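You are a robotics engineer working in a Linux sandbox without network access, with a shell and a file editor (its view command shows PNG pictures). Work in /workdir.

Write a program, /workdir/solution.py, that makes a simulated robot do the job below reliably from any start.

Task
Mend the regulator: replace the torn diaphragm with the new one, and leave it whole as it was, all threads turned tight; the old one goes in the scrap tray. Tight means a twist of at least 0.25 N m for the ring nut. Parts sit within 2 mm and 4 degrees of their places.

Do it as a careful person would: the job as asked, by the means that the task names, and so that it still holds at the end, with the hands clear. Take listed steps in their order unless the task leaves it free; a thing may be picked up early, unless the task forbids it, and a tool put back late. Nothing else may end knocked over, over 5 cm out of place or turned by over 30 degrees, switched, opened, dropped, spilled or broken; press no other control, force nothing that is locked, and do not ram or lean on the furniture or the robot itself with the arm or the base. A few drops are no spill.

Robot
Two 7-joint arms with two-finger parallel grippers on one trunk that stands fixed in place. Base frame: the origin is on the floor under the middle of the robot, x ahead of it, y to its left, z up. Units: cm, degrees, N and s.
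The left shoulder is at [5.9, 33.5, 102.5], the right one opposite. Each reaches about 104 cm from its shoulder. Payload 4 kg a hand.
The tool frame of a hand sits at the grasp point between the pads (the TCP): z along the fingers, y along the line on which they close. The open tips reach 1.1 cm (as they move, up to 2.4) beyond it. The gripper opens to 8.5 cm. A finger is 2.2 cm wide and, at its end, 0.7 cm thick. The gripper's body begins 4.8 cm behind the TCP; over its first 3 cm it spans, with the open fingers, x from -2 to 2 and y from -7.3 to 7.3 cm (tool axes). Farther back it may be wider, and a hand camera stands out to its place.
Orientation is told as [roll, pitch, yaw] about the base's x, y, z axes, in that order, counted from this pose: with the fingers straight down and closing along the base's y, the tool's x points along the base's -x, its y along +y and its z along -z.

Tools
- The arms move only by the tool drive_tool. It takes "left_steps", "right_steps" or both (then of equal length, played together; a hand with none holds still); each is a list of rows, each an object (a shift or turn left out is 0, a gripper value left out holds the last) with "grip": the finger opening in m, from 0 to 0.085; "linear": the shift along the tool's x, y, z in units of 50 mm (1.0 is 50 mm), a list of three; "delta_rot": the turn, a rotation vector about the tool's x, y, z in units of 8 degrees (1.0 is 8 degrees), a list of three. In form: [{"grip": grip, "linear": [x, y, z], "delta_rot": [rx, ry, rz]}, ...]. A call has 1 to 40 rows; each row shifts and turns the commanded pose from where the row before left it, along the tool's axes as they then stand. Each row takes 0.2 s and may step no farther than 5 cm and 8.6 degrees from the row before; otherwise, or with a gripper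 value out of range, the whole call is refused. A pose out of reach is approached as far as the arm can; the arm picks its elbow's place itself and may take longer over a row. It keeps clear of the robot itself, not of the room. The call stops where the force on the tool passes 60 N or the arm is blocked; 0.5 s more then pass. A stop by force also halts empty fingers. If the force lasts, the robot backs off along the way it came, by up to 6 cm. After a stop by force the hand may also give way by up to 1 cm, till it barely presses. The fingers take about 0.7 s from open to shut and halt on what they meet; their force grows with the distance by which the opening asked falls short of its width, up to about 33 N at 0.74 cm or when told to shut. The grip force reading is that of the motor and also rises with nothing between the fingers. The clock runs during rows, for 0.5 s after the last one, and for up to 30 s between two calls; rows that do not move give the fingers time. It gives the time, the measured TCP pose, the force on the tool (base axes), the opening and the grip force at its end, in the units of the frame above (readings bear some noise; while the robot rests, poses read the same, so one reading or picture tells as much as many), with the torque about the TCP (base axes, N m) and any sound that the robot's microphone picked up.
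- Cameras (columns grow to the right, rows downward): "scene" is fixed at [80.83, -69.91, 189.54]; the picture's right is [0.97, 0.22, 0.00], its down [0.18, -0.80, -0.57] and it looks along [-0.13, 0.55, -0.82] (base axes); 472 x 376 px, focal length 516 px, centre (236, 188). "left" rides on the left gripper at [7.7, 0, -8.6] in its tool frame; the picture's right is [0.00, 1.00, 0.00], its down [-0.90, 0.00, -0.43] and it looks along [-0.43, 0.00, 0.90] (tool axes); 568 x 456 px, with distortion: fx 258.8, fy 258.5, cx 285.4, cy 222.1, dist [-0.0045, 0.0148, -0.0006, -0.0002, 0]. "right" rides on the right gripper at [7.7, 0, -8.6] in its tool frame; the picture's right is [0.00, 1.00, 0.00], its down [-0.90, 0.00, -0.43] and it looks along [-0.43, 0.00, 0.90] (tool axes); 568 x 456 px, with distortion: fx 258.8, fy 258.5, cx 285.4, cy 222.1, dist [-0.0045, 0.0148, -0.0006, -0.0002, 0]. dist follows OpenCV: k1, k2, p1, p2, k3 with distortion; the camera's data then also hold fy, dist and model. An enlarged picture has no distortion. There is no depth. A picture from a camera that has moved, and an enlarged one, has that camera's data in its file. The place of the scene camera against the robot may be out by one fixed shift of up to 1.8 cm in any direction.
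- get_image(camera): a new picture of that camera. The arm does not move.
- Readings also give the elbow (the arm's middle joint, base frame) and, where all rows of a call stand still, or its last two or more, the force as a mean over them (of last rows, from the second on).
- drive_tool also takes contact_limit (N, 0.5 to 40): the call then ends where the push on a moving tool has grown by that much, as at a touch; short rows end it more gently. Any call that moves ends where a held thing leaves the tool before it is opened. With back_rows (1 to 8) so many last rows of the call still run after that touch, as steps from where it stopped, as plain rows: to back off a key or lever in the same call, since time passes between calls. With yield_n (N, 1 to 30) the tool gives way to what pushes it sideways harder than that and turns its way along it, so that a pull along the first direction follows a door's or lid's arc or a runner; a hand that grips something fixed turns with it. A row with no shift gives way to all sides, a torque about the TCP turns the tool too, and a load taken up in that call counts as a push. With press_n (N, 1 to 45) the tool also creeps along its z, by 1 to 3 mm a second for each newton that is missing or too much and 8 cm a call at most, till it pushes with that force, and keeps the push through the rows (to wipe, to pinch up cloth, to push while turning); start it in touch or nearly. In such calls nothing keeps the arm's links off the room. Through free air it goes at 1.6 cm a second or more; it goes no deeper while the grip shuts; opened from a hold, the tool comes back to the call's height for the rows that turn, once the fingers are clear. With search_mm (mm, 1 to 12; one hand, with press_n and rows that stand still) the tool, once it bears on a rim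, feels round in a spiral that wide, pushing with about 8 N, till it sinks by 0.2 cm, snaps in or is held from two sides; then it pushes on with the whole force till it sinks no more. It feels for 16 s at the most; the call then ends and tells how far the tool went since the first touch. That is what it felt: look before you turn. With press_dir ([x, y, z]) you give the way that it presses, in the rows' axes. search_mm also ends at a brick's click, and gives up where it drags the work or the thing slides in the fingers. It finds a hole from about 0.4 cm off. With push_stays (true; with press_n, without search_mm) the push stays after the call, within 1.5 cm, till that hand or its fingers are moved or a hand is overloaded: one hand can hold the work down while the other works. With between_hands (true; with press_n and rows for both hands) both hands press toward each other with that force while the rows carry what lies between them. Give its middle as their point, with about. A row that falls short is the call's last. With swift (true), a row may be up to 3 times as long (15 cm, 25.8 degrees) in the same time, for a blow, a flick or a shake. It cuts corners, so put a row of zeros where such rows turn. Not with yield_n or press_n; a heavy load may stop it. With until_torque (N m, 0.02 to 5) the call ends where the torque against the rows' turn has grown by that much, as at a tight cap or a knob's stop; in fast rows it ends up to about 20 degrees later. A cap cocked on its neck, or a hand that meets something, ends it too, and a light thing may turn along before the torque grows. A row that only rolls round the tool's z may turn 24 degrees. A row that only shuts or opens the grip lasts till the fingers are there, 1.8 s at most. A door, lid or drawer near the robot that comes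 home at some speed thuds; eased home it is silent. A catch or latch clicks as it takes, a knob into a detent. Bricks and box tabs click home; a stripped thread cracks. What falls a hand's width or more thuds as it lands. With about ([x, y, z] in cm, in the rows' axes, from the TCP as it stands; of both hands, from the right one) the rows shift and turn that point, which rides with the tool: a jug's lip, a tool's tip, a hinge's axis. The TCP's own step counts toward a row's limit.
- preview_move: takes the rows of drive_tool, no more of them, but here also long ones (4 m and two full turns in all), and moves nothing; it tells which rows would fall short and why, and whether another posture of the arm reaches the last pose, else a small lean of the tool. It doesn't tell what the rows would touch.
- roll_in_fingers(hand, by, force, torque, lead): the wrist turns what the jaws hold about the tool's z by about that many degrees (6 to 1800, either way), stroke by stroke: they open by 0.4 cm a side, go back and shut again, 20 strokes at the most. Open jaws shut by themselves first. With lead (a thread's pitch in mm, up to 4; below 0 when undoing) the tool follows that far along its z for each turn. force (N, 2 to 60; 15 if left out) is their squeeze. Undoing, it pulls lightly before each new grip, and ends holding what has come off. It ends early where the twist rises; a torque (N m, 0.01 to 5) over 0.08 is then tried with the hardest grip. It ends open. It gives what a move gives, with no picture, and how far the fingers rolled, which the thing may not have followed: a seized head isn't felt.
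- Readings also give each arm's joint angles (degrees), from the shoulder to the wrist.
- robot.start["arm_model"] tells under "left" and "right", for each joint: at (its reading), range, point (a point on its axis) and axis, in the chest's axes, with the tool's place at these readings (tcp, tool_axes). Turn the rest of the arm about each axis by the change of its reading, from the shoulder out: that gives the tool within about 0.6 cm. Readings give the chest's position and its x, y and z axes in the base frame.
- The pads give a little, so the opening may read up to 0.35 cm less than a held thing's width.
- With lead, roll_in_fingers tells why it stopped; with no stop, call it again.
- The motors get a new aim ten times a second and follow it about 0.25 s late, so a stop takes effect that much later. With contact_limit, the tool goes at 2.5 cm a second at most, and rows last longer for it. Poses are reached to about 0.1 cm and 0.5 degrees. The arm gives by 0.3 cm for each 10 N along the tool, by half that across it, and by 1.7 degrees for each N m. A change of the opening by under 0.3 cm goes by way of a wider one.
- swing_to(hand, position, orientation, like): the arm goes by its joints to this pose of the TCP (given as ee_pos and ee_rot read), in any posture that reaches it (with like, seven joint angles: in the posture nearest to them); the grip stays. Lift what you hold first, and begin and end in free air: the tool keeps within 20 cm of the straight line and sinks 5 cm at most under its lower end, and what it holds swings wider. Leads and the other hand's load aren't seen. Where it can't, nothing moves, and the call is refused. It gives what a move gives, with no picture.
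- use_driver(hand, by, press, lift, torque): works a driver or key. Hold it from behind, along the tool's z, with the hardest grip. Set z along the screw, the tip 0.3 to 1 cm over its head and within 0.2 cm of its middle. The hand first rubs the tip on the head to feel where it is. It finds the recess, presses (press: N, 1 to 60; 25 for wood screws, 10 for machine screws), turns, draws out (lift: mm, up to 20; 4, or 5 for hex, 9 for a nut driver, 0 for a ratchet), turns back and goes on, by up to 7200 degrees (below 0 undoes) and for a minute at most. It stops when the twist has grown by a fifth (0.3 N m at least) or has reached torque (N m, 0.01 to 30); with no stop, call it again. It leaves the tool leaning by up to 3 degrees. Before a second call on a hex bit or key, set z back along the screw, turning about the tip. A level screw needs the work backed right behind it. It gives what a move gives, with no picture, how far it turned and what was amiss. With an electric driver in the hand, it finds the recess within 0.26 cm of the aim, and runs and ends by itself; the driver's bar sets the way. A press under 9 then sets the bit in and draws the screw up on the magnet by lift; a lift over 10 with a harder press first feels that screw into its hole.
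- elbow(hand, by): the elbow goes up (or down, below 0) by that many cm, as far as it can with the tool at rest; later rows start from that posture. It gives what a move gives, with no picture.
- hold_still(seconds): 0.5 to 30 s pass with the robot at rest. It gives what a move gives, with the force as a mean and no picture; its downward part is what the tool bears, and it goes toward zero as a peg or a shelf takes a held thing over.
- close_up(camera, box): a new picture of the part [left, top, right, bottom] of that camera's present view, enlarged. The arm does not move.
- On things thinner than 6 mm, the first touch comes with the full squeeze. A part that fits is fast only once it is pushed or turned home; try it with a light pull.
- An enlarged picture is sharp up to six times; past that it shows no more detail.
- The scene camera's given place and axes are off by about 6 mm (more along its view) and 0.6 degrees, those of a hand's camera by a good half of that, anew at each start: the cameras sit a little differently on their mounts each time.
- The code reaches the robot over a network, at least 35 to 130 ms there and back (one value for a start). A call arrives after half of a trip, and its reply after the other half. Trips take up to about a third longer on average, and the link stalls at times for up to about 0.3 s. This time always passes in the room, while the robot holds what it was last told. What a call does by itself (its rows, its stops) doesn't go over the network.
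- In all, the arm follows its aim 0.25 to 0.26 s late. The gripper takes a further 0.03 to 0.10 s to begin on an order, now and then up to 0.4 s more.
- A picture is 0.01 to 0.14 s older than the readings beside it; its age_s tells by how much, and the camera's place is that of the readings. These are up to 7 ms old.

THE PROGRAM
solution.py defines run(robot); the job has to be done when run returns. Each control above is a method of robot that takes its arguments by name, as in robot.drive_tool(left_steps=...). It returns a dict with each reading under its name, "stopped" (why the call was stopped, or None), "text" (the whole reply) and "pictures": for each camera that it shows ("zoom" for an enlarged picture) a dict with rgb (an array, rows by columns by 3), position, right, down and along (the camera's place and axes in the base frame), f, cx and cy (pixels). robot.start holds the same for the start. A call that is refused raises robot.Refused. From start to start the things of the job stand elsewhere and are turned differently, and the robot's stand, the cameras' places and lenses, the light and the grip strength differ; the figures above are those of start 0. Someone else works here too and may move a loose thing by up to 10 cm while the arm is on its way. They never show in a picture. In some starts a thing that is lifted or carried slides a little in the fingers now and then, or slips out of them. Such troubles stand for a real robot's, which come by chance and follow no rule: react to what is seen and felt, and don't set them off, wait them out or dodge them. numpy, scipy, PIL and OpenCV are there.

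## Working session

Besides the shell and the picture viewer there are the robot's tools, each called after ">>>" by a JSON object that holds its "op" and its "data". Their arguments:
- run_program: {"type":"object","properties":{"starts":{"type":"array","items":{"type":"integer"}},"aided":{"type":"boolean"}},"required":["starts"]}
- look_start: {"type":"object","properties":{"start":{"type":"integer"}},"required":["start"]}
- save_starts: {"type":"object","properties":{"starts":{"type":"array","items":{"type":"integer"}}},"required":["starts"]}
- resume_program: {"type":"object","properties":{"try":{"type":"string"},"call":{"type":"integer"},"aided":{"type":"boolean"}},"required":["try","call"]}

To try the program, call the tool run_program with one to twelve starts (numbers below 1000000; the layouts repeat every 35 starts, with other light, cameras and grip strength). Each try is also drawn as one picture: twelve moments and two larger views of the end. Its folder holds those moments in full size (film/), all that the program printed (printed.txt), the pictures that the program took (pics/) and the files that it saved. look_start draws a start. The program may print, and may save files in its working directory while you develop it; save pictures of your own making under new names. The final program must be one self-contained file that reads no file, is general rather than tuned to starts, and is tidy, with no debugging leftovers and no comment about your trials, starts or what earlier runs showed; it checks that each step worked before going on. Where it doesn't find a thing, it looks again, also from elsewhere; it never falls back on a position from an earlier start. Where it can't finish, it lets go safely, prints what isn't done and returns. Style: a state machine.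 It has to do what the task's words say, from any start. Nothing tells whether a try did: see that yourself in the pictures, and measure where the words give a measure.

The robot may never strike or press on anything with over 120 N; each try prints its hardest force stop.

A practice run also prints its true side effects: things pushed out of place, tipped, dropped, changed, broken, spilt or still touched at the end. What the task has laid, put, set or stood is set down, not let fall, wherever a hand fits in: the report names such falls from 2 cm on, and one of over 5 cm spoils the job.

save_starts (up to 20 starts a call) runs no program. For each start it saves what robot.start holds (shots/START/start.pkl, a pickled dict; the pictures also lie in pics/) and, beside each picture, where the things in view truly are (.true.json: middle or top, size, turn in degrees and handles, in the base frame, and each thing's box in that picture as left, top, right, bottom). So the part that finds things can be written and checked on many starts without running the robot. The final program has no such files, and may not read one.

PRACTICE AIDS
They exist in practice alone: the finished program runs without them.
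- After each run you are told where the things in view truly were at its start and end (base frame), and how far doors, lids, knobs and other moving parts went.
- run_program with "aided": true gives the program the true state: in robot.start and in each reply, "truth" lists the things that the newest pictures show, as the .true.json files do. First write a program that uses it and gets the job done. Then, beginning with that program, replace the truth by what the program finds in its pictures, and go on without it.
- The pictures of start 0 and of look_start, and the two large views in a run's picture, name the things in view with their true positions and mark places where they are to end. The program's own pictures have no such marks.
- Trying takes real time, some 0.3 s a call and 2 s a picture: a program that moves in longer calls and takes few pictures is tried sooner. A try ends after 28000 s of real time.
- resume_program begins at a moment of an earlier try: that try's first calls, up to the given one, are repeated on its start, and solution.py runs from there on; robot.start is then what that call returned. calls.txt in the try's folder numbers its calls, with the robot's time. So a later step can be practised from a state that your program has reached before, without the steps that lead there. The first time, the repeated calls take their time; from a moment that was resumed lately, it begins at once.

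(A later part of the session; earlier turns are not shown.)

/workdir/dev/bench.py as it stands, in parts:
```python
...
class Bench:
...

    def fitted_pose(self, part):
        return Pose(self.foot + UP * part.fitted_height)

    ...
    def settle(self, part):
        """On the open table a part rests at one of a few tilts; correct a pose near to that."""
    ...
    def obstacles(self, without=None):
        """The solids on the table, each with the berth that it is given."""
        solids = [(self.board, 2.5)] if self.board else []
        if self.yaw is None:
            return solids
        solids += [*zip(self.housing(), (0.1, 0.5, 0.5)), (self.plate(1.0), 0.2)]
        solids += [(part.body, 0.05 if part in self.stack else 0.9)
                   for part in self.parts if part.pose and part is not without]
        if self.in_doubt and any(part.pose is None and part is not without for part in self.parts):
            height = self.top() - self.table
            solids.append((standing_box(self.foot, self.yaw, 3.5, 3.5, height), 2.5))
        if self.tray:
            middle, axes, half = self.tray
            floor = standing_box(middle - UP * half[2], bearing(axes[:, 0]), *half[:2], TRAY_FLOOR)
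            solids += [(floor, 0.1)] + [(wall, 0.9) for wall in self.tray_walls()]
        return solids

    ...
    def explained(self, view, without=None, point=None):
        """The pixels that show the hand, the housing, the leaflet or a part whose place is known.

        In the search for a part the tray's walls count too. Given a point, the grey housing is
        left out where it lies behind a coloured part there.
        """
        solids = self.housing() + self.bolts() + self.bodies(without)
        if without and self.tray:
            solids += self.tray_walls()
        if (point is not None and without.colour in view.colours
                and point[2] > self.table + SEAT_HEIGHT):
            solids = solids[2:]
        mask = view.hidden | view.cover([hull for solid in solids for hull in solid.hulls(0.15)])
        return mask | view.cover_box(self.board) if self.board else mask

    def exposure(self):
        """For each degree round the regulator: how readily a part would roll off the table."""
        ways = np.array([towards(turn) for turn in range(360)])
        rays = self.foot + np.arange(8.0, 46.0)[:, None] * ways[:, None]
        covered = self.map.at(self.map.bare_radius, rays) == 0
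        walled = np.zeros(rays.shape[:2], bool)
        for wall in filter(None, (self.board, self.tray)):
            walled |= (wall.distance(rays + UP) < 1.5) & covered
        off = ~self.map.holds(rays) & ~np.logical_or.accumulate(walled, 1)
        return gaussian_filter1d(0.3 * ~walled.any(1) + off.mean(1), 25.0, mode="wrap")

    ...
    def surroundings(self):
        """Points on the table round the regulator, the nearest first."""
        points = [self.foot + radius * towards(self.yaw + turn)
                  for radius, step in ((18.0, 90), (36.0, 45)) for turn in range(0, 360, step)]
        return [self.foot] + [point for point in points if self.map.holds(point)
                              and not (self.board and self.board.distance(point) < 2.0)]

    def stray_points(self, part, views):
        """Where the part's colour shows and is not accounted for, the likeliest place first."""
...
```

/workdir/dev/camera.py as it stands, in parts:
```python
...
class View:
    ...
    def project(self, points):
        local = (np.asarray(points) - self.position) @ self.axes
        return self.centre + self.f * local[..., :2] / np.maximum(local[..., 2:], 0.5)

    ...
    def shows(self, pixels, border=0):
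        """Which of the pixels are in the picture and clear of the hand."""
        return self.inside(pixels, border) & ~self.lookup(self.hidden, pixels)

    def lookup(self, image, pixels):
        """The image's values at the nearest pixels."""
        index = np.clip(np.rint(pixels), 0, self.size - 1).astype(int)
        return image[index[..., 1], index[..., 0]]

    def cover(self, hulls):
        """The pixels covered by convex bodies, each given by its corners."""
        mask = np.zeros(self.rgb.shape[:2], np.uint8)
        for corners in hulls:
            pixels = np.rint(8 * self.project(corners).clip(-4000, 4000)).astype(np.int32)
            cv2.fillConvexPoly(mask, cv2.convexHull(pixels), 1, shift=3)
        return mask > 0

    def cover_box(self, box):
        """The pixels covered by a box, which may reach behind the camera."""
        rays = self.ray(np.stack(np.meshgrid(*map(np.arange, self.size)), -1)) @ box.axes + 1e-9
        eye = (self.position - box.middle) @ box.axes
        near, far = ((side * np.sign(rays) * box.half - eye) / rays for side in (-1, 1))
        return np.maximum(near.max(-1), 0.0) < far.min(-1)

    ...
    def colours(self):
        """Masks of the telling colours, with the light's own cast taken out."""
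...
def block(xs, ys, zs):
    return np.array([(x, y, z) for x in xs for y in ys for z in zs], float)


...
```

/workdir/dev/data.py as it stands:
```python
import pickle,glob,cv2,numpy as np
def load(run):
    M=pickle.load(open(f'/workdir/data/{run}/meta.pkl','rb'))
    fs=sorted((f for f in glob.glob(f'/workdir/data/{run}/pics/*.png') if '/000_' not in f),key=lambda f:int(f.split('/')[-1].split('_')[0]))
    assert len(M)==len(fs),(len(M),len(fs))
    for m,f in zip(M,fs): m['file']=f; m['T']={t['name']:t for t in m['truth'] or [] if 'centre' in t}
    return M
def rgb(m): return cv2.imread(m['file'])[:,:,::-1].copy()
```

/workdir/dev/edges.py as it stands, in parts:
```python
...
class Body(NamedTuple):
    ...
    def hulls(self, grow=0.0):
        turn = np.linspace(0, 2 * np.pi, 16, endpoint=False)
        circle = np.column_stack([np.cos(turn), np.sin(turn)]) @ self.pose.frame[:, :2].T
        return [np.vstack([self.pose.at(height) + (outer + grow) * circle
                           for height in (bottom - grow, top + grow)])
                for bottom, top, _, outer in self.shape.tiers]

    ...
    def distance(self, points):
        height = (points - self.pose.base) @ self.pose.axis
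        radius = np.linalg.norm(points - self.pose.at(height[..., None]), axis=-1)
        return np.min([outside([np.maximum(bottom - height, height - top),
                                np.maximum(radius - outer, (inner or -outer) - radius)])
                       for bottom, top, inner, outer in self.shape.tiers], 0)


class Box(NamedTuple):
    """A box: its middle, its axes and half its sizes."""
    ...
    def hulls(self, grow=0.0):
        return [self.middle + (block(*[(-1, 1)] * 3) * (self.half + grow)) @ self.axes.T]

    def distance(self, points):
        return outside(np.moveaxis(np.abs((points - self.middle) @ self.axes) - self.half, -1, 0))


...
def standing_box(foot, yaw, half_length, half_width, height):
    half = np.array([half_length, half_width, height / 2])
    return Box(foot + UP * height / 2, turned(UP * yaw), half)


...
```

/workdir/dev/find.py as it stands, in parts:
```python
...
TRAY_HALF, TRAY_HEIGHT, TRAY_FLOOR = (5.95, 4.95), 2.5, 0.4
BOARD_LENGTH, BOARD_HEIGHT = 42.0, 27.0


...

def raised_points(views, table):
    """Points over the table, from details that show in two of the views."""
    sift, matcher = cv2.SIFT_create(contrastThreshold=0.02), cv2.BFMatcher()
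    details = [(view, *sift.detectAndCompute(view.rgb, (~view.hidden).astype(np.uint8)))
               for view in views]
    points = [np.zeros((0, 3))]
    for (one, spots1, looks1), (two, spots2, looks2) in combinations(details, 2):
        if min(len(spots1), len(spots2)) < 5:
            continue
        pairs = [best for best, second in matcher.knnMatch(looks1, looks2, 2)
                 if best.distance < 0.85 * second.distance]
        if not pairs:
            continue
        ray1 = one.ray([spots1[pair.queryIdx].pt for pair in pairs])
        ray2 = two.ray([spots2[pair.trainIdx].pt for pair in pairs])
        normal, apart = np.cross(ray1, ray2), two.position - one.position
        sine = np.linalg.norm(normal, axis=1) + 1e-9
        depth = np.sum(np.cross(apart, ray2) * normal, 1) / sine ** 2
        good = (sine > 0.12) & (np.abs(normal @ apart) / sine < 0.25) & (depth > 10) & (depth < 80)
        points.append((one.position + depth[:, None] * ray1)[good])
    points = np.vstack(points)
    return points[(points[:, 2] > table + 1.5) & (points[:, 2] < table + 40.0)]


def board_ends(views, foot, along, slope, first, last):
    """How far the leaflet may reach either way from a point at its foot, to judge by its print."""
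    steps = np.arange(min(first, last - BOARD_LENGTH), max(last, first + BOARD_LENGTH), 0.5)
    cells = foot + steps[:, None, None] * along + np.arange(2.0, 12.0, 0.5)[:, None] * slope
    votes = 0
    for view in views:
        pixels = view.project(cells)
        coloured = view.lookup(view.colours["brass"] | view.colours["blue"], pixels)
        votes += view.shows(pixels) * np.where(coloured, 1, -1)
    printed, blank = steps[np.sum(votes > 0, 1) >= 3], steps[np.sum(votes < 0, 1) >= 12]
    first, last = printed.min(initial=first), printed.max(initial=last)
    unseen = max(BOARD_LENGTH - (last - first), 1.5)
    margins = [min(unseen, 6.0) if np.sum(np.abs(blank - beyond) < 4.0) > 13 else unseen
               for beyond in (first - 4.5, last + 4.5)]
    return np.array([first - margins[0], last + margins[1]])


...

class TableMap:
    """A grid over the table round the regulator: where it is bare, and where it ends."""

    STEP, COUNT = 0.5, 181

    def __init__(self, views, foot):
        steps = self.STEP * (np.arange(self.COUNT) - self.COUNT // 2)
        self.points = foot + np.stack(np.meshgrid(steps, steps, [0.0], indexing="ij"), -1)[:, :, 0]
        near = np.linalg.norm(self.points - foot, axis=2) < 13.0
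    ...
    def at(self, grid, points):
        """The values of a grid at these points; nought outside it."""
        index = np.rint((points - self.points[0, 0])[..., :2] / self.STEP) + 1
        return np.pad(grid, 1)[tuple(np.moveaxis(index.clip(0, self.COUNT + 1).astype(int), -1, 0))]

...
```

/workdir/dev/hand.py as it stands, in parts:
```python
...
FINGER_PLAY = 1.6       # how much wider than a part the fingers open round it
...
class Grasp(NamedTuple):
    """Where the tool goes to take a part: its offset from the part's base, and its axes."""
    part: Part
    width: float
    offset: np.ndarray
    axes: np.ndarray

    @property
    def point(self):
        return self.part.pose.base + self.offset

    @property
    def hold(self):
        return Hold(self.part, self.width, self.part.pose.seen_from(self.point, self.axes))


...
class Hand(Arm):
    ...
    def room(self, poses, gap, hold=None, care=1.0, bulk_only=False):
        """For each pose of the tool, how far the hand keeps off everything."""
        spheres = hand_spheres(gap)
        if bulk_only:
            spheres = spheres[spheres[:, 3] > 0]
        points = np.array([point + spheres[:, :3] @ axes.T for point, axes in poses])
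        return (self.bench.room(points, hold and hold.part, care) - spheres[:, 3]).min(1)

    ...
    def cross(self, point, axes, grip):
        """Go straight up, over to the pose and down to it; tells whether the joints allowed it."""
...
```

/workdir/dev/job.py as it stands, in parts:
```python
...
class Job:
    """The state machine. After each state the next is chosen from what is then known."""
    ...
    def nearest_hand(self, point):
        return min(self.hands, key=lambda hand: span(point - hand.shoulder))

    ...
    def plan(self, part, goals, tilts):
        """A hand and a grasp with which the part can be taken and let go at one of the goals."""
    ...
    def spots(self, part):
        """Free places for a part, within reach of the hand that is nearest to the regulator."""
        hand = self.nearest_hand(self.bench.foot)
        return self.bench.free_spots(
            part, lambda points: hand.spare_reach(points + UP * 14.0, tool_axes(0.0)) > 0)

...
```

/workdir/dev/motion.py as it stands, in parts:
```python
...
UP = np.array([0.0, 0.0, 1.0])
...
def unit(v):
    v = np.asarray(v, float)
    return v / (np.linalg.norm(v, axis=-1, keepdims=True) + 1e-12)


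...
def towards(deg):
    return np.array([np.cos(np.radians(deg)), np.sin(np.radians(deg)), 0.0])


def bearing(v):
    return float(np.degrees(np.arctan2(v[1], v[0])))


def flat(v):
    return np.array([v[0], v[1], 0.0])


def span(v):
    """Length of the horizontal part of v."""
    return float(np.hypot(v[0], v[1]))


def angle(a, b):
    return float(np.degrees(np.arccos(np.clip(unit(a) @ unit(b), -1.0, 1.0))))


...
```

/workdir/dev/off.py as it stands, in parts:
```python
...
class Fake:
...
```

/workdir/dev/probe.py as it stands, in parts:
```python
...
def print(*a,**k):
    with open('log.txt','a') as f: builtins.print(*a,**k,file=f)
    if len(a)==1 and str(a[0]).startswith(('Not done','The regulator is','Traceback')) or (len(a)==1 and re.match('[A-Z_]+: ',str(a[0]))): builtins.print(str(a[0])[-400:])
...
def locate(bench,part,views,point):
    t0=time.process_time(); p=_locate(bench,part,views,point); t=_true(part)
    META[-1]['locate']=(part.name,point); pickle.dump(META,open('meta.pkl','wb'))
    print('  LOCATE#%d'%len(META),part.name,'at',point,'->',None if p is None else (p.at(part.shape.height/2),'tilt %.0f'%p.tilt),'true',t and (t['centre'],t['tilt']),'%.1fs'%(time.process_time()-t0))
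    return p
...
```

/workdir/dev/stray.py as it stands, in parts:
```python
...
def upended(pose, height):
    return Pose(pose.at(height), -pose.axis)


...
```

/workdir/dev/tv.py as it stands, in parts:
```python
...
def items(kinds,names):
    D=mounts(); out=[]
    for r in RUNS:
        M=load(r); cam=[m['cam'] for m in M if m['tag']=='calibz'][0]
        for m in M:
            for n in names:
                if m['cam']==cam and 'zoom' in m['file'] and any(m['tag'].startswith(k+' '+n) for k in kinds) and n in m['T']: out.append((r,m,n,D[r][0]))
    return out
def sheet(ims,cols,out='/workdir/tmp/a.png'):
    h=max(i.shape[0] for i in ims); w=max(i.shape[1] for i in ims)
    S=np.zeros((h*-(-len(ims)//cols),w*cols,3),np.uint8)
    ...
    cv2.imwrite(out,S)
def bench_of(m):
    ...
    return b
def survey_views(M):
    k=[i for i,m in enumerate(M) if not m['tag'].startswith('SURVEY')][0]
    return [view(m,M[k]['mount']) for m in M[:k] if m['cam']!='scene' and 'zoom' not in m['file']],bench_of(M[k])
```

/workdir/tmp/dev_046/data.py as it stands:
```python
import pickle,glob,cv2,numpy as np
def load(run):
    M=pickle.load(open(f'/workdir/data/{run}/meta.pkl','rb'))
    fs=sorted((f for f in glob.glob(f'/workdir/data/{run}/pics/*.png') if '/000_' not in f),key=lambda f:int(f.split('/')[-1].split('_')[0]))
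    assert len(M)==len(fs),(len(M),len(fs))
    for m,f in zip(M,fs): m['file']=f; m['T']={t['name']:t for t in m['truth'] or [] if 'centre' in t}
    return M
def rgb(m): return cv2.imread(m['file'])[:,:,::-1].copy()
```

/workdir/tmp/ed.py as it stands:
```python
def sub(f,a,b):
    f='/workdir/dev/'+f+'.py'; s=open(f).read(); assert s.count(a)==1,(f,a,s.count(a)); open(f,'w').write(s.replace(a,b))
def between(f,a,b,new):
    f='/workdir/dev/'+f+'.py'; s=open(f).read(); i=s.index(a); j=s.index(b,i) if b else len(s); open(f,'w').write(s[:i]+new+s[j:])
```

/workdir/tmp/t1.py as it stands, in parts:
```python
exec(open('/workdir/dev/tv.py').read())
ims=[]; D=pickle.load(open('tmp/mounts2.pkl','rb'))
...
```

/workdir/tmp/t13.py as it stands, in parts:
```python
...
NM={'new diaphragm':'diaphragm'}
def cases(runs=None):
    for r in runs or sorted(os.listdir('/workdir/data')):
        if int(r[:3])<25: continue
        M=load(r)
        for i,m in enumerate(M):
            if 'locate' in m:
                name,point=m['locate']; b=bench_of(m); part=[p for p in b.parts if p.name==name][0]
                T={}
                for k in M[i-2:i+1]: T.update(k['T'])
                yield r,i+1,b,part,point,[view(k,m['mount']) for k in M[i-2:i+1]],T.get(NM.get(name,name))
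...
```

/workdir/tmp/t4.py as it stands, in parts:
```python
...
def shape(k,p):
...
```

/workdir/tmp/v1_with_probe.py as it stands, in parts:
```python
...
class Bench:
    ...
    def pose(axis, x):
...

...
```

View /workdir/tmp/a.png

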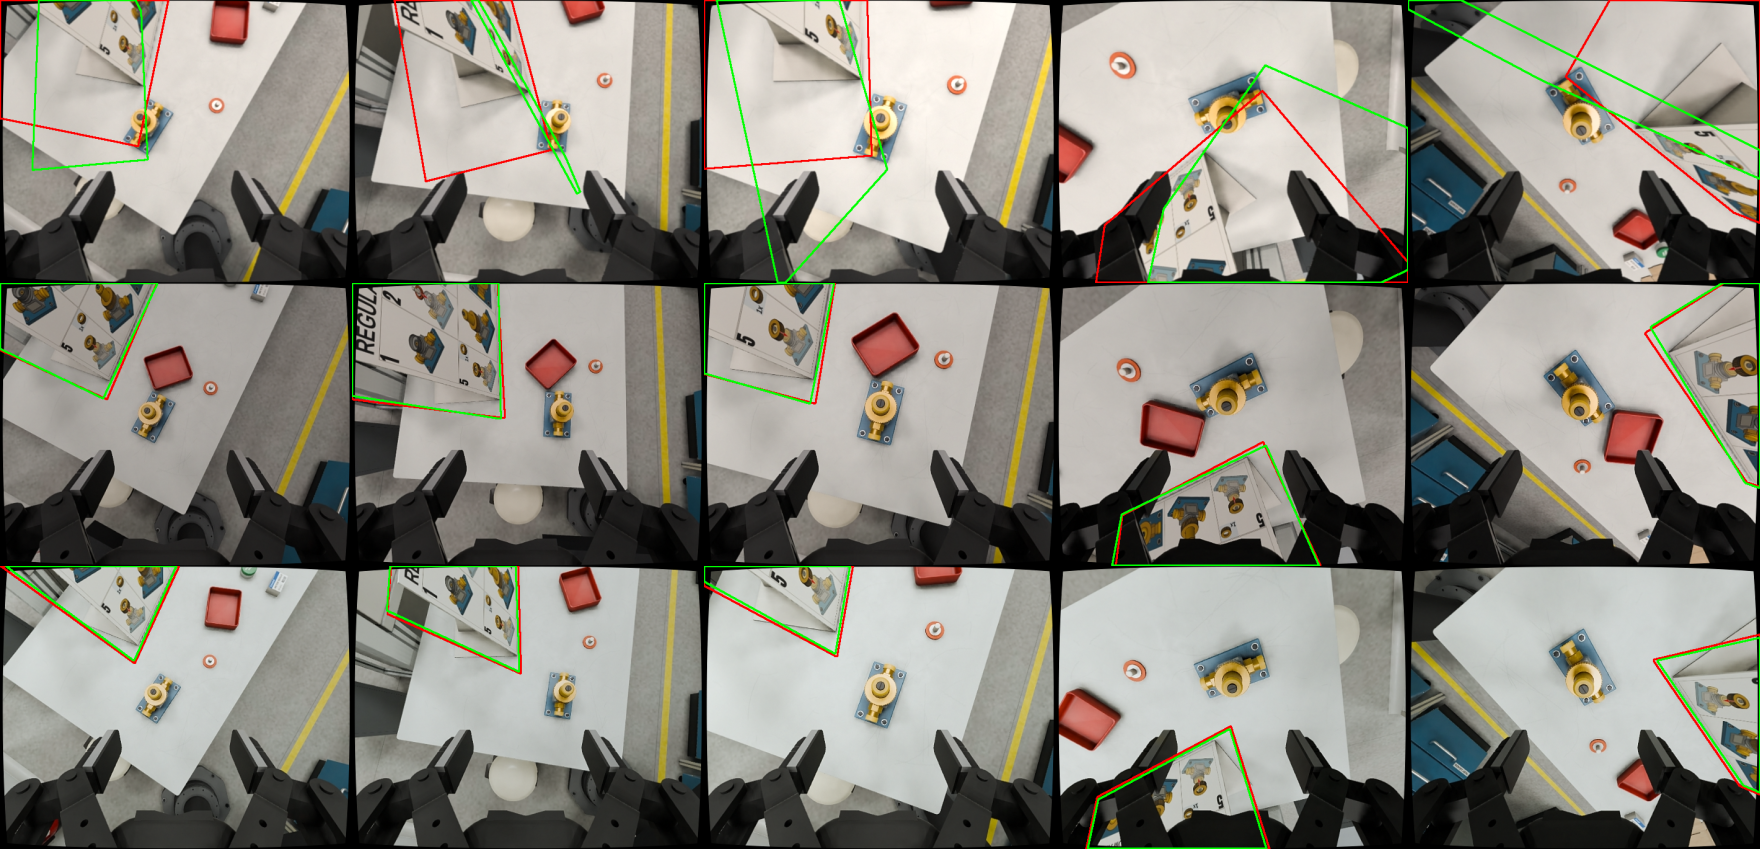

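```bash
cd /workdir && export OMP_NUM_THREADS=1 && sed -n 1,14p dev/find.py; grep -n "def cover(" -A14 dev/camera.py; grep -n "def shows" -A4 dev/camera.py; cat > tmp/e.py <<'E'
from ed import *
sub('find',"BOARD_LENGTH, BOARD_HEIGHT = 42.0, 27.0\n","""BOARD_LENGTH, BOARD_DEPTH, BOARD_HEIGHT, BOARD_LEAN = 42.0, 19.5, 27.0, 30.0
BOARD_MARGINS = 3.0, 1.5  # left and right of the leaflet's coloured print
""")
between('find',"def board_ends(","class TableMap:",'''def board_ends(views, regulator, foot, axes, first, last):
    """How far the leaflet may reach either way from a point at its foot, to judge by its print."""
    steps = np.arange(min(first, last - BOARD_LENGTH), max(last, first + BOARD_LENGTH), 0.5)
    cells = foot + block(steps, np.arange(2.0, 12.0, 0.5), [0.0]) @ axes.T
    votes = 0
    for view in views:
        pixels = view.project(cells).reshape(len(steps), -1, 2)
        coloured = view.colours["brass"] | view.colours["blue"]
        coloured &= ~view.cover(standing_box(regulator, 0.0, 6.0, 6.0, 10.0).hulls())
        votes += view.shows(pixels) * np.where(view.lookup(coloured, pixels), 1, -1)
    printed, blank = steps[np.sum(votes > 0, 1) >= 3], steps[np.sum(votes < 0, 1) >= 12]
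    first = np.min(printed - BOARD_MARGINS[0], initial=first)
    last = np.max(printed + BOARD_MARGINS[1], initial=last)
    reaches = np.array([[first, first + BOARD_LENGTH], [last - BOARD_LENGTH, last]])
    sure = [np.sum(np.abs(blank - beyond) < 4.0) > 13 for beyond in (first - 2.0, last + 3.0)]
    reaches = reaches[sure] if any(sure) else reaches
    return np.array([reaches.min(initial=first), reaches.max(initial=last)])


def find_board(views, regulator):
    """The face of the leaflet that leans back on its stand by the work, as a flat box; or None."""
    points = raised_points(views, regulator[2]) - regulator
    points = points[np.linalg.norm(points[:, :2], axis=1) > 9.0]
    normals = unit(np.array([towards(turn) + UP * np.tan(np.radians(BOARD_LEAN))
                             for turn in np.arange(0.0, 360.0, 0.5)]))
    offsets = np.arange(-80.0, 80.0, 0.1)
    votes = [np.histogram(points @ normal, offsets - 0.05)[0] for normal in normals]
    votes = gaussian_filter1d(np.array(votes, float), 4.0)
    turn, step = np.unravel_index(votes.argmax(), votes.shape)
    normal, along = normals[turn], unit(np.cross(UP, normals[turn]))
    face = points[np.abs(points @ normal - offsets[step]) < 0.6]
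    if len(face) < 12:
        return None
    axes = np.column_stack([along, np.cross(normal, along), normal])
    foot = regulator + flat(normal) * offsets[step] / span(normal) ** 2
    ends = board_ends(views, regulator, foot, axes, *np.percentile(face @ along, [2, 98]))
    half = np.array([np.ptp(ends), BOARD_HEIGHT / axes[2, 1], 0.0]) / 2
    return Box(foot + axes @ [ends.mean(), half[1], 0.0], axes, half)


def board_bulk(face):
    """A box round the leaflet, with some play, and round the props behind it."""
    return Box(face.middle - 6.0 * face.axes[:, 2], face.axes, face.half + [0.8, 0.6, 6.0])


def board_sheets(face):
    """The leaflet and the flat base of its stand."""
    back = -unit(flat(face.axes[:, 2]))
    under = face.middle - face.half[1] * face.axes[:, 1] + back * BOARD_DEPTH / 2
    return [Box(face.middle, face.axes, face.half + 0.3),
            standing_box(under, bearing(back), BOARD_DEPTH / 2 + 0.3, face.half[0] + 0.3, 0.3)]


''')
sub('bench',"solids = [(self.board, 2.5)] if self.board else []","solids = [(self.stand, 2.5)] if self.board else []")
sub('bench',"""        return mask | view.cover_box(self.board) if self.board else mask
""","""        for sheet in board_sheets(self.board) if self.board else ():
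            mask |= view.cover_box(sheet)
        return mask
""")
sub('bench',"filter(None, (self.board, self.tray))","filter(None, (self.stand, self.tray))")
sub('bench',"self.board and self.board.distance(point) < 2.0","self.board and self.stand.distance(point) < 2.0")
sub('bench',"""    def fitted_pose(self, part):""","""    @property
    def stand(self):
        return self.board and board_bulk(self.board)

    def fitted_pose(self, part):""")
E
cd tmp && python3 e.py && cd .. && grep -n "def block" -A4 dev/*.py && cat > tmp/t63.py <<'E'
__name__='x'; exec(open('/workdir/tmp/t13.py').read())
out={}
for r in [r for r in sorted(os.listdir('/workdir/data')) if int(r[:3])>=25 and os.path.exists(f'/workdir/data/{r}/meta.pkl')][int(sys.argv[1])::2]:
    try:
        M=load(r); V,b=survey_views(M)
    except Exception as e: print(r,'skip',e); continue
    T=[t for m in M for t in (m['truth'] or []) if t['name']=='regulator leaflet' and 'centre' in t]
    s=''
    for vs in (V,[view(m) for m in M if m['cam']!='scene' and 'zoom' not in m['file']][len(V)-5:len(V)-3]):
        B=find_board(vs,b.foot)
        if vs is V: out[r]=B and tuple(B)
        if B is None: s+=' | None None None None'; continue
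        if not T: continue
        t=T[0]; c=np.array(t['centre']); al=towards(t['yaw']); al*=np.sign(al@B.axes[:,0]); nn=np.cross(al,UP); nn*=np.sign(nn@B.axes[:,2])
        e=[B.middle+B.axes@(B.half*[k,-1,0])-c for k in(-1,1)]
        s+=' | %5.1f %5.1f  %5.1f %5.1f'%(-e[0]@al-21,e[1]@al-21,e[0]@nn-9.65,e[1]@nn-9.65)
    if T: print('%-15s'%r,s,flush=True)
pickle.dump(out,open('/workdir/tmp/boards%s.pkl'%sys.argv[1],'wb'))
E
(python3 tmp/t63.py 0 > tmp/s0.txt & python3 tmp/t63.py 1 > tmp/s1.txt; wait) 2>&1 | tail -5; cat > tmp/t65.py <<'E'
import numpy as np
L=sorted(l for k in '01' for l in open(f'/workdir/tmp/s{k}.txt') if 'skip' not in l)
A=np.array([[float(x.replace('None','nan')) for x in l.replace('|','').split()[1:]] for l in L])
np.set_printoptions(precision=1,suppress=True); print(len(A)); print(np.nanpercentile(A,[0,5,50,95,100],axis=0))
for l,a in zip(L,A):
    if not (np.abs(a[:2]).max()<1.3 and np.abs(a[2:4]).max()<1.2 and a[4:6].min()>-1.5 and a[4:6].max()<4 and np.abs(a[6:]).max()<3): print(l,end='')
E
python3 tmp/t65.py
```

```text
# ---------------------------------------------------------------- finding things

TABLE_HEIGHTS = (56.0, 94.0)  # the range that is searched
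WORK_RADIUS = 125.0
TRAY_HALF, TRAY_HEIGHT, TRAY_FLOOR = (5.95, 4.95), 2.5, 0.4
BOARD_LENGTH, BOARD_HEIGHT = 42.0, 27.0


def placed(points, origin, yaw):
    """Points given along and across a thing, in the base frame; origin and yaw may be arrays."""
    cos, sin = np.cos(np.radians(yaw))[..., None], np.sin(np.radians(yaw))[..., None]
    u, v, z = np.asarray(points, float).T
62:    def cover(self, hulls):
63-        """The pixels covered by convex bodies, each given by its corners."""
64-        mask = np.zeros(self.rgb.shape[:2], np.uint8)
65-        for corners in hulls:
66-            pixels = np.rint(8 * self.project(corners).clip(-4000, 4000)).astype(np.int32)
67-            cv2.fillConvexPoly(mask, cv2.convexHull(pixels), 1, shift=3)
68-        return mask > 0
69-
70-    def cover_box(self, box):
71-        """The pixels covered by a box, which may reach behind the camera."""
72-        rays = self.ray(np.stack(np.meshgrid(*map(np.arange, self.size)), -1)) @ box.axes + 1e-9
73-        eye = (self.position - box.middle) @ box.axes
74-        near, far = ((side * np.sign(rays) * box.half - eye) / rays for side in (-1, 1))
75-        return np.maximum(near.max(-1), 0.0) < far.min(-1)
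76-
53:    def shows(self, pixels, border=0):
54-        """Which of the pixels are in the picture and clear of the hand."""
55-        return self.inside(pixels, border) & ~self.lookup(self.hidden, pixels)
56-
57-    def lookup(self, image, pixels):
dev/camera.py:115:def block(xs, ys, zs):
dev/camera.py-116-    return np.array([(x, y, z) for x in xs for y in ys for z in zs], float)
dev/camera.py-117-
dev/camera.py-118-
dev/camera.py-119-def hand_blocks(gap):
--
dev/find.py:261:    def block(self, point, radius):
dev/find.py-262-        """Note that something stands here."""
dev/find.py-263-        apart = np.linalg.norm((self.points - point)[..., :2], axis=2)
dev/find.py-264-        self.bare_radius = np.minimum(self.bare_radius, np.maximum(apart - radius, 0.0))
141
[[-0.8 -3.4 -0.8 -2.6 -1.9 -0.7 -0.5 -1.2]
 [-0.5 -0.4 -0.3 -0.9 -0.9 -0.4 -0.3 -0.7]
 [ 0.   0.1  0.3  0.1  0.   0.   0.3  0.3]
 [ 0.5  0.6  1.1  1.2  0.5  0.9  1.   1.3]
 [ 3.4  1.6  2.1  2.   1.3  1.9  1.2  2.2]]
032_start15      |   0.0  -0.0    0.1   0.4 |  -1.9   1.9    0.7   1.4
034_start36      |  -0.3   1.3    0.3  -1.2 |  -1.0   1.0    0.2   0.2
034_start39      |  -0.2   0.2    0.5  -0.6 |  -1.7   1.7    1.0   0.3
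036_start48      |  -0.3   0.3    0.4   0.0 |  -1.7   1.7    0.1   0.1
036_start52      |   0.2  -0.2    0.9  -1.0 | None None None None
036_start54      |   0.2  -0.2    0.6   1.4 |   0.1  -0.1    0.6   1.4
037_start15      |  -0.0   0.0    0.3  -0.1 | None None None None
038_start51      |   0.1  -0.1    0.5   1.9 |   0.1  -0.1    0.4   0.4
038_start70      |  -0.5   0.5    0.6   1.3 |  -0.2   0.2    0.6   1.3
045_start108     |  -0.0  -0.0    0.5  -1.6 |   0.1  -0.1    0.4   0.7
045_start82      |   0.4  -0.4   -0.2  -0.2 | None None None None
046_start105     |  -0.4   1.3    1.3  -1.7 |  -0.3   0.3    1.0   1.0
046_start109     |  -0.0   0.0    1.4   0.7 |   0.3  -0.3    0.5  -0.2
046_start110     |  -0.2   0.2    0.5   1.2 |   0.1  -0.1    0.3   1.0
046_start113     |   0.2  -0.2    0.5   2.0 |  -0.1   0.1    0.2   0.2
047_start115     |   0.4  -0.4    1.2   0.9 |  -0.0   0.0    0.7   1.1
047_start117     |   0.1  -0.1    1.3   1.3 |  -0.4   0.4    1.0   1.8
048_start148     |   0.4   1.6   -0.3  -1.1 |   0.0  -0.0   -0.5  -0.8
053_start3077    |   0.5  -0.5    1.8   1.5 |   0.4  -0.4    1.2   0.9
065_start14500   |  -0.5   0.5    1.2   1.5 |  -0.5   0.5    1.2   1.5
066_start30034   |  -0.1  -0.0    2.1  -0.9 |   0.5  -0.5    0.2  -0.1
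066_start30045   |  -0.1   0.0   -0.0  -2.6 |   0.5  -0.5   -0.2   0.2
066_start30056   |   3.4  -3.4   -0.1   1.0 | None None None None
```

```bash
cd /workdir && export OMP_NUM_THREADS=1 && cat > tmp/t66.py <<'E'
__name__='x'; exec(open('/workdir/tmp/t13.py').read())
ims=[]
for r in sys.argv[1:]:
    M=load(r); V,b=survey_views(M)
    t=[t for m in M for t in (m['truth'] or []) if t['name']=='regulator leaflet' and 'centre' in t][0]
    c=np.array(t['centre']); al=towards(t['yaw']); al*=np.sign(al@b.board.axes[:,0]); nn=np.cross(al,UP); nn*=np.sign(nn@b.board.axes[:,2])
    o=flat(c)+9.65*nn+UP*74; n=nn*.866+UP*.5; sl=np.cross(n,al)
    for vs in (V,[view(m) for m in M if m['cam']!='scene' and 'zoom' not in m['file']][len(V)-5:len(V)-3]):
        P=raised_points(vs,b.table); P=P[np.linalg.norm((P-b.foot)[:,:2],axis=1)>9]; Q=(P-o)@np.column_stack([al,sl,n])
        im=np.full((420,420,3),255,np.uint8); cv2.rectangle(im,(210-21*7,240),(210+21*7,240-30*7),(0,0,0)); cv2.line(im,(0,340),(420,340),(0,0,0))
        for q in Q:
            if abs(q[2])<3:
                col=(0,0,255) if abs(q[2])>.8 else (0,140,0)
                cv2.circle(im,(int(210+7*q[0]),int(240-7*q[1])),2,col,-1); cv2.circle(im,(int(210+7*q[0]),int(340-25*q[2])),2,col,-1)
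        cv2.putText(im,f'{r} {len(vs)} n={np.sum(abs(Q[:,2])<.8)}/{len(Q)}',(3,14),0,.45,(255,0,0),1); ims.append(im)
sheet(ims,4)
E
python3 tmp/t66.py 066_start30034 066_start30045 066_start30056 045_start82 036_start52 046_start105
```

```text
(no output)
```

View /workdir/tmp/a.png

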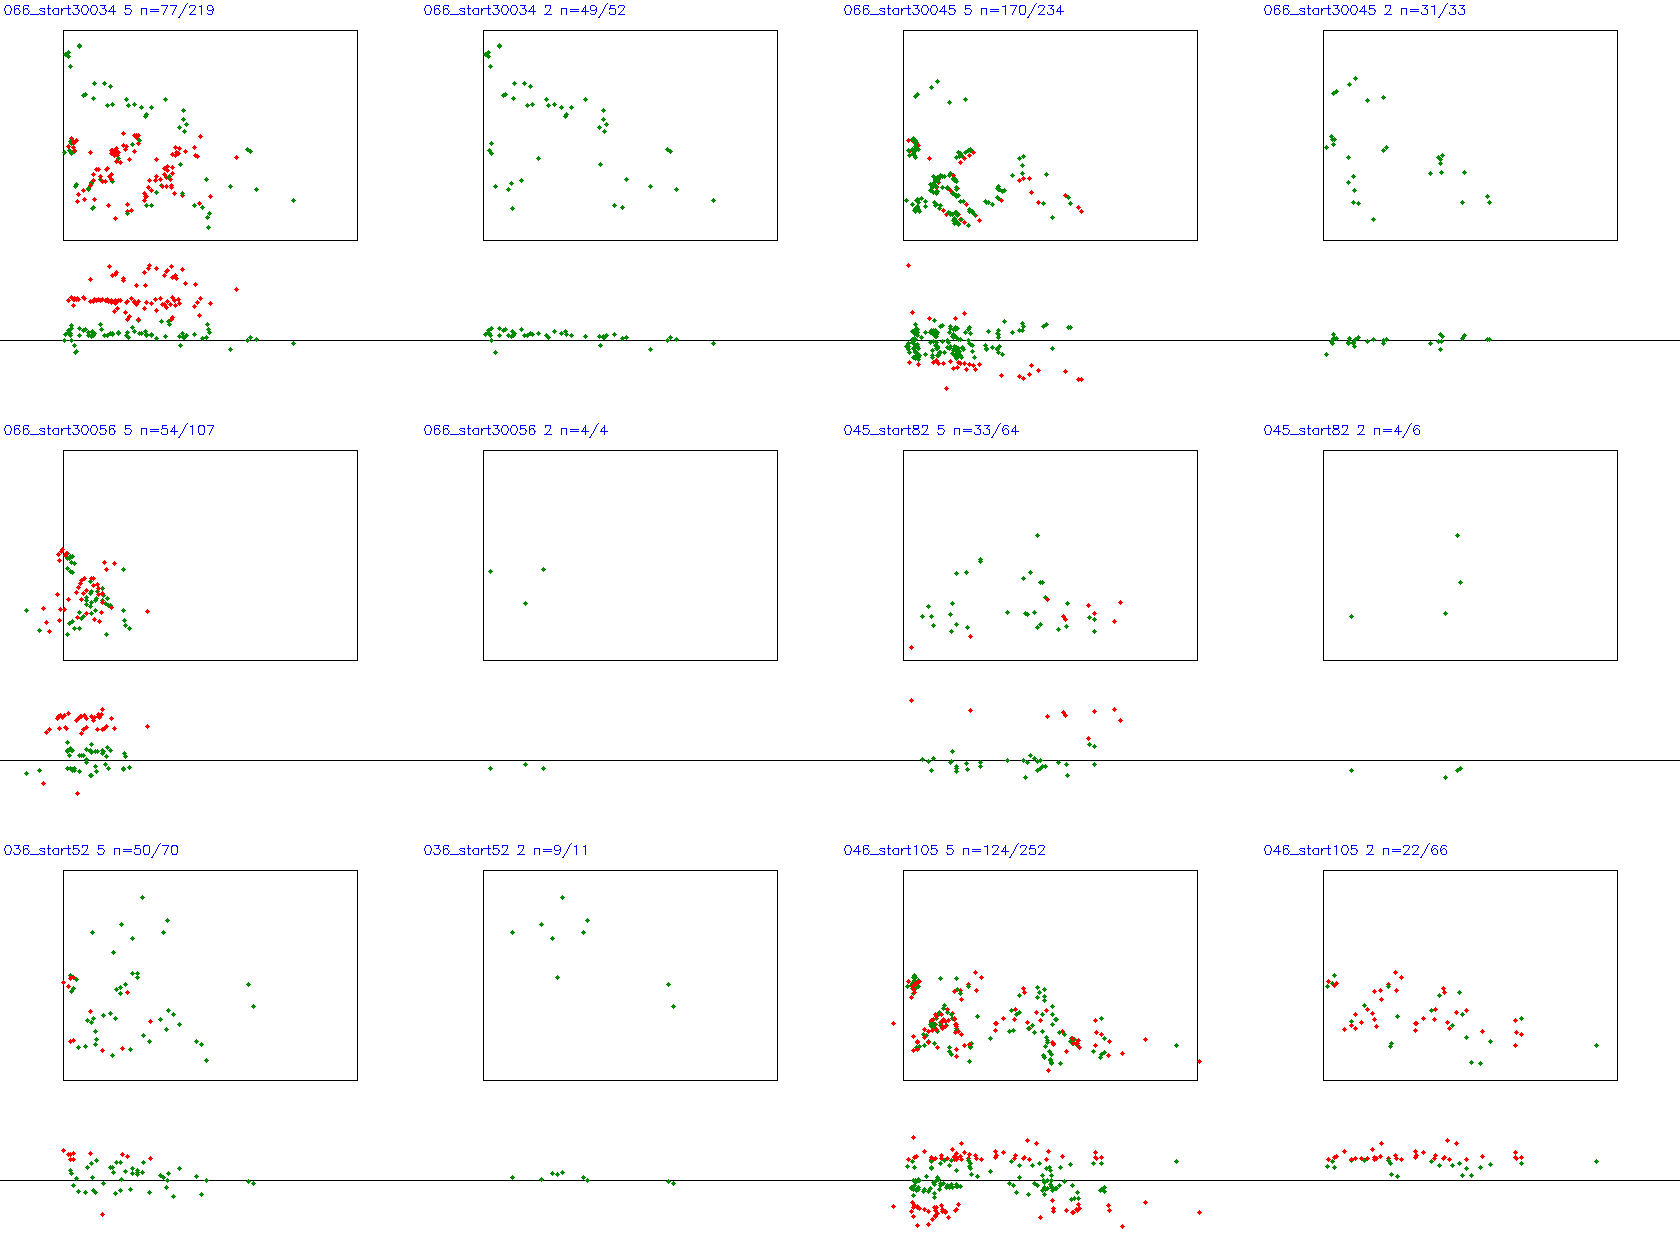

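```bash
cd /workdir && export OMP_NUM_THREADS=1 && python3 - <<'E'
s=open('dev/tv.py').read()
s=s.replace("""    return [view(m,M[k]['mount']) for m in M[:k]""","""    mo=[m['mount'] for m in M if m['cam']==M[k-1]['cam']][-1]
    return [view(m,mo) for m in M[:k]""")
open('dev/tv.py','w').write(s)
E
(python3 tmp/t63.py 0 > tmp/s0.txt & python3 tmp/t63.py 1 > tmp/s1.txt; wait) 2>&1 | tail -5; python3 tmp/t65.py
```

```text
141
[[-0.8 -0.5 -1.4 -2.6 -1.9 -0.7 -0.5 -1.2]
 [-0.3 -0.3 -0.1 -0.9 -0.9 -0.4 -0.3 -0.7]
 [ 0.   0.   0.3  0.1  0.   0.   0.3  0.3]
 [ 0.4  0.6  0.6  0.7  0.5  0.9  1.   1.3]
 [ 0.9  1.4  1.4  1.1  1.3  1.9  1.2  2.2]]
032_start15      |   0.0  -0.0    0.1   0.4 |  -1.9   1.9    0.7   1.4
034_start36      |  -0.3   1.3    0.3  -1.2 |  -1.0   1.0    0.2   0.2
034_start39      |  -0.2   0.2    0.5  -0.6 |  -1.7   1.7    1.0   0.3
036_start48      |  -0.3   0.3    0.4   0.0 |  -1.7   1.7    0.1   0.1
036_start51      |   0.9  -0.5   -1.4   0.9 |   0.4  -0.4    0.3   0.3
036_start52      |   0.1  -0.1    0.2   0.2 | None None None None
037_start15      |  -0.0   0.0    0.3  -0.1 | None None None None
037_start17      |  -0.0   1.0    0.2  -2.1 |   0.3  -0.3    0.8  -0.3
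038_start41      |  -0.3   0.3    0.1  -1.3 |   0.3  -0.3    0.1  -0.6
045_start108     |  -0.0  -0.0    0.5  -1.6 |   0.1  -0.1    0.4   0.7
045_start82      |  -0.1   0.1    0.3   0.3 | None None None None
047_start115     |  -0.1   1.0    0.6  -2.0 |  -0.0   0.0    0.7   1.1
047_start124     |   0.1   1.4    0.7  -0.4 |   0.0  -0.0   -0.1  -0.4
053_start3077    |  -0.3   0.3    1.4  -0.4 |   0.4  -0.4    1.2   0.9
066_start30045   |  -0.1   0.0   -0.0  -2.6 |   0.5  -0.5   -0.2   0.2
066_start30056   |   0.1  -0.1   -0.0   0.3 | None None None None
```

```bash
cd /workdir && export OMP_NUM_THREADS=1 && for sg in 8.0; do sed -i "s/np.array(votes, float), [0-9.]*)/np.array(votes, float), $sg)/; s/offsets\[step\]) < 0.6\]/offsets[step]) < 0.8]/" dev/find.py; (python3 tmp/t63.py 0 > tmp/s0.txt & python3 tmp/t63.py 1 > tmp/s1.txt; wait) 2>&1 | tail -5; python3 tmp/t65.py; done
```

```text
141
[[-1.6 -0.4 -0.3 -3.3 -1.9 -0.7 -0.6 -1.2]
 [-0.4 -0.3 -0.2 -1.  -0.8 -0.5 -0.3 -0.6]
 [ 0.   0.1  0.2 -0.1  0.  -0.   0.3  0.3]
 [ 0.3  0.8  0.7  0.4  0.5  0.8  1.   1.4]
 [ 0.8  1.6  1.4  0.6  0.7  1.8  1.2  2.8]]
026_start6       |  -0.3   1.3   -0.3  -1.0 |   0.2  -0.3    0.3  -1.2
028_start6       |  -0.2  -0.0    0.4  -3.3 |   0.4  -0.4    0.3  -0.0
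034_start42      |  -1.6   1.6    0.1  -0.2 |  -1.4   1.4    0.5   0.5
036_start48      |  -0.2   0.2    0.4  -0.7 |  -1.7   1.7    0.1   0.1
036_start52      |  -0.3   0.3    0.1   0.1 | None None None None
037_start15      |  -0.0   0.0    0.2  -0.2 |  -1.9   1.8    0.7   2.5
045_start82      |   0.1  -0.1    0.3   0.3 | None None None None
045_start85      |  -0.5   0.4   -0.1  -1.2 |   0.0  -0.0    0.4   0.0
047_start115     |   0.2  -0.3    0.7  -1.5 |   0.0  -0.0    0.7   1.1
047_start118     |  -0.2   0.2    1.2   0.1 |  -0.3   0.3    0.4   0.4
047_start119     |  -0.4   1.2    1.4  -2.4 |   0.5  -0.5   -0.5  -0.5
053_start3077    |   0.0  -0.0    1.2  -0.3 |   0.4  -0.4    1.2   0.9
066_start30045   |   0.1  -0.2   -0.1  -1.6 |   0.5  -0.5   -0.2   0.2
066_start30056   |   0.2  -0.2    0.1  -0.6 | None None None None
```

```bash
cd /workdir && export OMP_NUM_THREADS=1 && cat > tmp/t67.py <<'E'
__name__='x'; exec(open('/workdir/tmp/t13.py').read())
import inspect
src=open('/workdir/dev/find.py').read(); src=src[src.index('def raised_points'):src.index('def board_ends')]
src=src.replace('np.zeros((0, 3))','np.zeros((0, 5))').replace('(one.position + depth[:, None] * ray1)[good]','np.column_stack([one.position + depth[:, None] * ray1,sine,depth])[good]'); exec(src)
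out={}
for r in [r for r in sorted(os.listdir('/workdir/data')) if int(r[:3])>=25 and os.path.exists(f'/workdir/data/{r}/meta.pkl')][int(sys.argv[1])::2]:
    try: M=load(r); V,b=survey_views(M)
    except Exception as e: continue
    T=[t for m in M for t in (m['truth'] or []) if t['name']=='regulator leaflet' and 'centre' in t]
    if T: out[r]=(raised_points(V,b.table),b.foot,T[0])
pickle.dump(out,open('/workdir/tmp/pts%s.pkl'%sys.argv[1],'wb'))
E
(python3 tmp/t67.py 0 & python3 tmp/t67.py 1; wait) 2>&1 | tail -3; cat > tmp/t68.py <<'E'
__name__='x'; exec(open('/workdir/tmp/t13.py').read())
D={}
for k in '01': D.update(pickle.load(open(f'/workdir/tmp/pts{k}.pkl','rb')))
normals = unit(np.array([towards(turn) + UP * np.tan(np.radians(30)) for turn in np.arange(0.0, 360.0, 0.5)])); offsets = np.arange(-80.0, 80.0, 0.1)
for ms,w in((.12,0),(.2,0),(.28,0),(.12,1),(.12,2)):
  for sg in(4,6):
    E=[];N=[]
    for r,(P,foot,t) in D.items():
        P=P[(P[:,3]>ms)&(np.linalg.norm((P[:,:3]-foot)[:,:2],axis=1)>9)]; pts=P[:,:3]-foot
        idx=np.rint((pts@normals.T+80)/.1).astype(int).clip(0,1599); votes=np.zeros((720,1600)); np.add.at(votes,(np.broadcast_to(np.arange(720),idx.shape),idx),np.broadcast_to((P[:,3]**w)[:,None],idx.shape))
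        votes=gaussian_filter1d(votes,sg); turn,step=np.unravel_index(votes.argmax(),votes.shape); n=normals[turn]
        c=np.array(t['centre']); al=towards(t['yaw']); al*=np.sign(al@np.cross(UP,n)); nn=np.cross(al,UP); nn*=np.sign(nn@n)
        E.append([(offsets[step]-(flat(c)+9.65*nn+k*21*al+UP*74-foot)@n)/.866 for k in(-1,1)]); N.append(np.sum(abs(pts@n-offsets[step])<.8))
    E=np.array(E); print(ms,w,sg,'near',np.percentile(E[:,0],[0,5,95,100]),'far',np.percentile(E[:,1],[0,5,95,100]),'n',min(N))
E
python3 tmp/t68.py
```

```text
0.12 0 4 near [-1.29 -0.08  0.65  1.48] far [-2.56 -0.9   0.72  1.1 ] n 65
0.12 0 6 near [-0.4  -0.11  0.63  1.79] far [-3.28 -1.14  0.45  1.72] n 71
0.2 0 4 near [-0.33 -0.02  0.67  1.35] far [-1.31 -0.58  0.91  1.22] n 60
0.2 0 6 near [-0.33 -0.07  0.65  1.1 ] far [-3.05 -0.66  0.71  1.22] n 60
0.28 0 4 near [-0.56  0.03  0.7   1.1 ] far [-1.21 -0.26  0.91  1.26] n 29
0.28 0 6 near [-0.56 -0.04  0.7   1.1 ] far [-0.79 -0.51  0.95  1.43] n 29
0.12 1 4 near [-0.33 -0.03  0.62  1.35] far [-1.81 -0.6   0.77  1.46] n 65
0.12 1 6 near [-0.33 -0.06  0.63  1.1 ] far [-1.71 -0.75  0.64  1.1 ] n 69
0.12 2 4 near [-0.44 -0.03  0.62  1.35] far [-1.21 -0.44  0.85  1.22] n 65
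0.12 2 6 near [-0.44 -0.03  0.62  1.1 ] far [-1.44 -0.64  0.77  1.22] n 65
```

```bash
cd /workdir && export OMP_NUM_THREADS=1 && sed -i "s/np.array(votes, float), [0-9.]*)/np.array(votes, float), 4.5)/; s/(sine > 0.12)/(sine > 0.24)/" dev/find.py; (python3 tmp/t63.py 0 > tmp/s0.txt & python3 tmp/t63.py 1 > tmp/s1.txt; wait) 2>&1 | tail -5; python3 tmp/t65.py; cat dev/data.py; python3 - <<'E'
s=open('/workdir/tmp/t13.py').read()
s=s.replace("b=bench_of(m); part=","b=bench_of(m); b.board=board_of(r,b); part=").replace("def cases(","""BOARDS={}
for _k in '01': BOARDS.update(pickle.load(open(f'/workdir/tmp/boards{_k}.pkl','rb')))
def board_of(r,b):
    if b.board and b.board.half[2]==0: return b.board
    return BOARDS.get(r) and Box(*BOARDS[r])
def cases(""",1)
open('/workdir/tmp/t13.py','w').write(s)
E
cat > tmp/t69.py <<'E'
__name__='x'; exec(open('/workdir/tmp/t13.py').read())
for run,idx in (('066_start30045',[93]),('066_start30034',[42,92])):
  for r,i,b,part,point,V,t in cases([run]):
    if i not in idx: continue
    p=locate(b,part,V,point); print(r,i,p and (p.at(part.shape.height/2),round(p.tilt)),t['centre'],t['tilt'])
    if p is None: continue
    M=load(r); SV,_=survey_views(M); b.map=TableMap(SV,b.foot)
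    W=[view(m,m['mount']) for m in M[i-5:i-3]]; print('  strays',b.stray_points(part,W))
    J=Job(Fake(0)); J.bench=b
    for h in J.hands: h.bench=b
    J.hand=J.nearest_hand(b.foot); part.pose=p; b.settle(part)
    if part is b.spring and not part.pose.axis @ flat(p.base - J.hand.shoulder) > 0: part.pose=upended(part.pose,part.shape.height)
    try:
        hand,g=J.plan(part,J.spots(part),part.release_tilts); print('  plan',hand.side,g.point,'w',g.width,'lean %.0f'%angle(g.axes[:,2],-UP),g.axes[:,2],g.axes[:,1])
        for care in(1,.3,0): print('   room',care,hand.room([(g.point-s*g.axes[:,2],g.axes) for s in np.arange(0,3.1,.5)],g.width+FINGER_PLAY,g.hold,care))
    except Trouble as e: print('  ',e)
E
python3 tmp/t69.py; grep -n "take\|drop" runs/066_start30034/log.txt | head
```

```text
141
[[-0.6 -0.7 -0.3 -1.5 -2.2 -0.7 -0.6 -1.2]
 [-0.3 -0.3  0.  -0.4 -1.  -0.5 -0.3 -0.7]
 [ 0.   0.   0.3  0.2  0.  -0.   0.3  0.3]
 [ 0.3  0.4  0.6  0.9  0.5  1.   1.   1.4]
 [ 0.7  0.9  1.   1.6  0.7  2.2  1.2  2.5]]
028_start15      |   0.3  -0.3    0.5   1.2 |  -1.2   1.2    1.1   2.2
032_start15      |  -0.1   0.1    0.1   0.4 |  -2.2   2.2    0.7   1.4
034_start39      |  -0.1   0.1    0.5  -0.3 |  -1.7   1.7    1.0   0.3
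036_start48      |  -0.2   0.2    0.4   0.0 |  -1.7   1.7    0.1   0.1
036_start52      |  -0.0   0.0    0.2   0.6 | None None None None
037_start15      |   0.2  -0.2    0.3   0.7 |  -1.9   1.8    0.7   2.5
045_start82      |   0.0  -0.0    0.5   0.2 | None None None None
045_start85      |   0.1  -0.1    0.3  -1.5 |   0.0  -0.0    0.4   0.0
066_start30056   |   0.1  -0.1   -0.2   1.6 | None None None None
import pickle,glob,cv2,numpy as np
def load(run):
    M=pickle.load(open(f'/workdir/data/{run}/meta.pkl','rb'))
    fs=sorted((f for f in glob.glob(f'/workdir/data/{run}/pics/*.png') if '/000_' not in f),key=lambda f:int(f.split('/')[-1].split('_')[0]))
    assert len(M)==len(fs),(len(M),len(fs))
    for m,f in zip(M,fs): m['file']=f; m['T']={t['name']:t for t in m['truth'] or [] if 'centre' in t}
    return M
def rgb(m): return cv2.imread(m['file'])[:,:,::-1].copy()
066_start30045 93 (array([51.68, 65.64, 75.57]), 99) [51.7, 65.6, 75.8] 100
20:    drop left [63.33 19.96 74.06] slant -0 lean 0 twist 127
24:    drop left [60.33 -3.04 74.06] slant 0 lean 0 twist 4
28:    drop left [67.33 11.96 74.06] slant -0 lean 0 twist -116
60:    drop left [54.33  1.96 74.06] slant 80 lean 10 twist -46
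65:    drop left [71.33 24.96 74.06] slant 60 lean 60 twist -69
76:    drop right [ 75.03 -15.28  74.46] slant 5 lean 5 twist 16
77:    drop right [ 74.72 -15.37  74.46] slant 5 lean 5 twist 16
83:    drop right [64.33  4.96 79.56] slant 5 lean 5 twist -33
89:    drop left [64.33  4.96 80.16] slant 35 lean 35 twist -4
96:    drop left [71.33 24.96 74.06] slant 70 lean 70 twist 1Traceback (most recent call last):
  File "/workdir/tmp/t69.py", line 8, in <module>
    W=[view(m,m['mount']) for m in M[i-5:i-3]]; print('  strays',b.stray_points(part,W))
                                                                 ~~~~~~~~~~~~~~^^^^^^^^
  File "bench", line 254, in stray_points
  File "bench", line 252, in worth
TypeError: unsupported operand type(s) for -: 'float' and 'NoneType'
```

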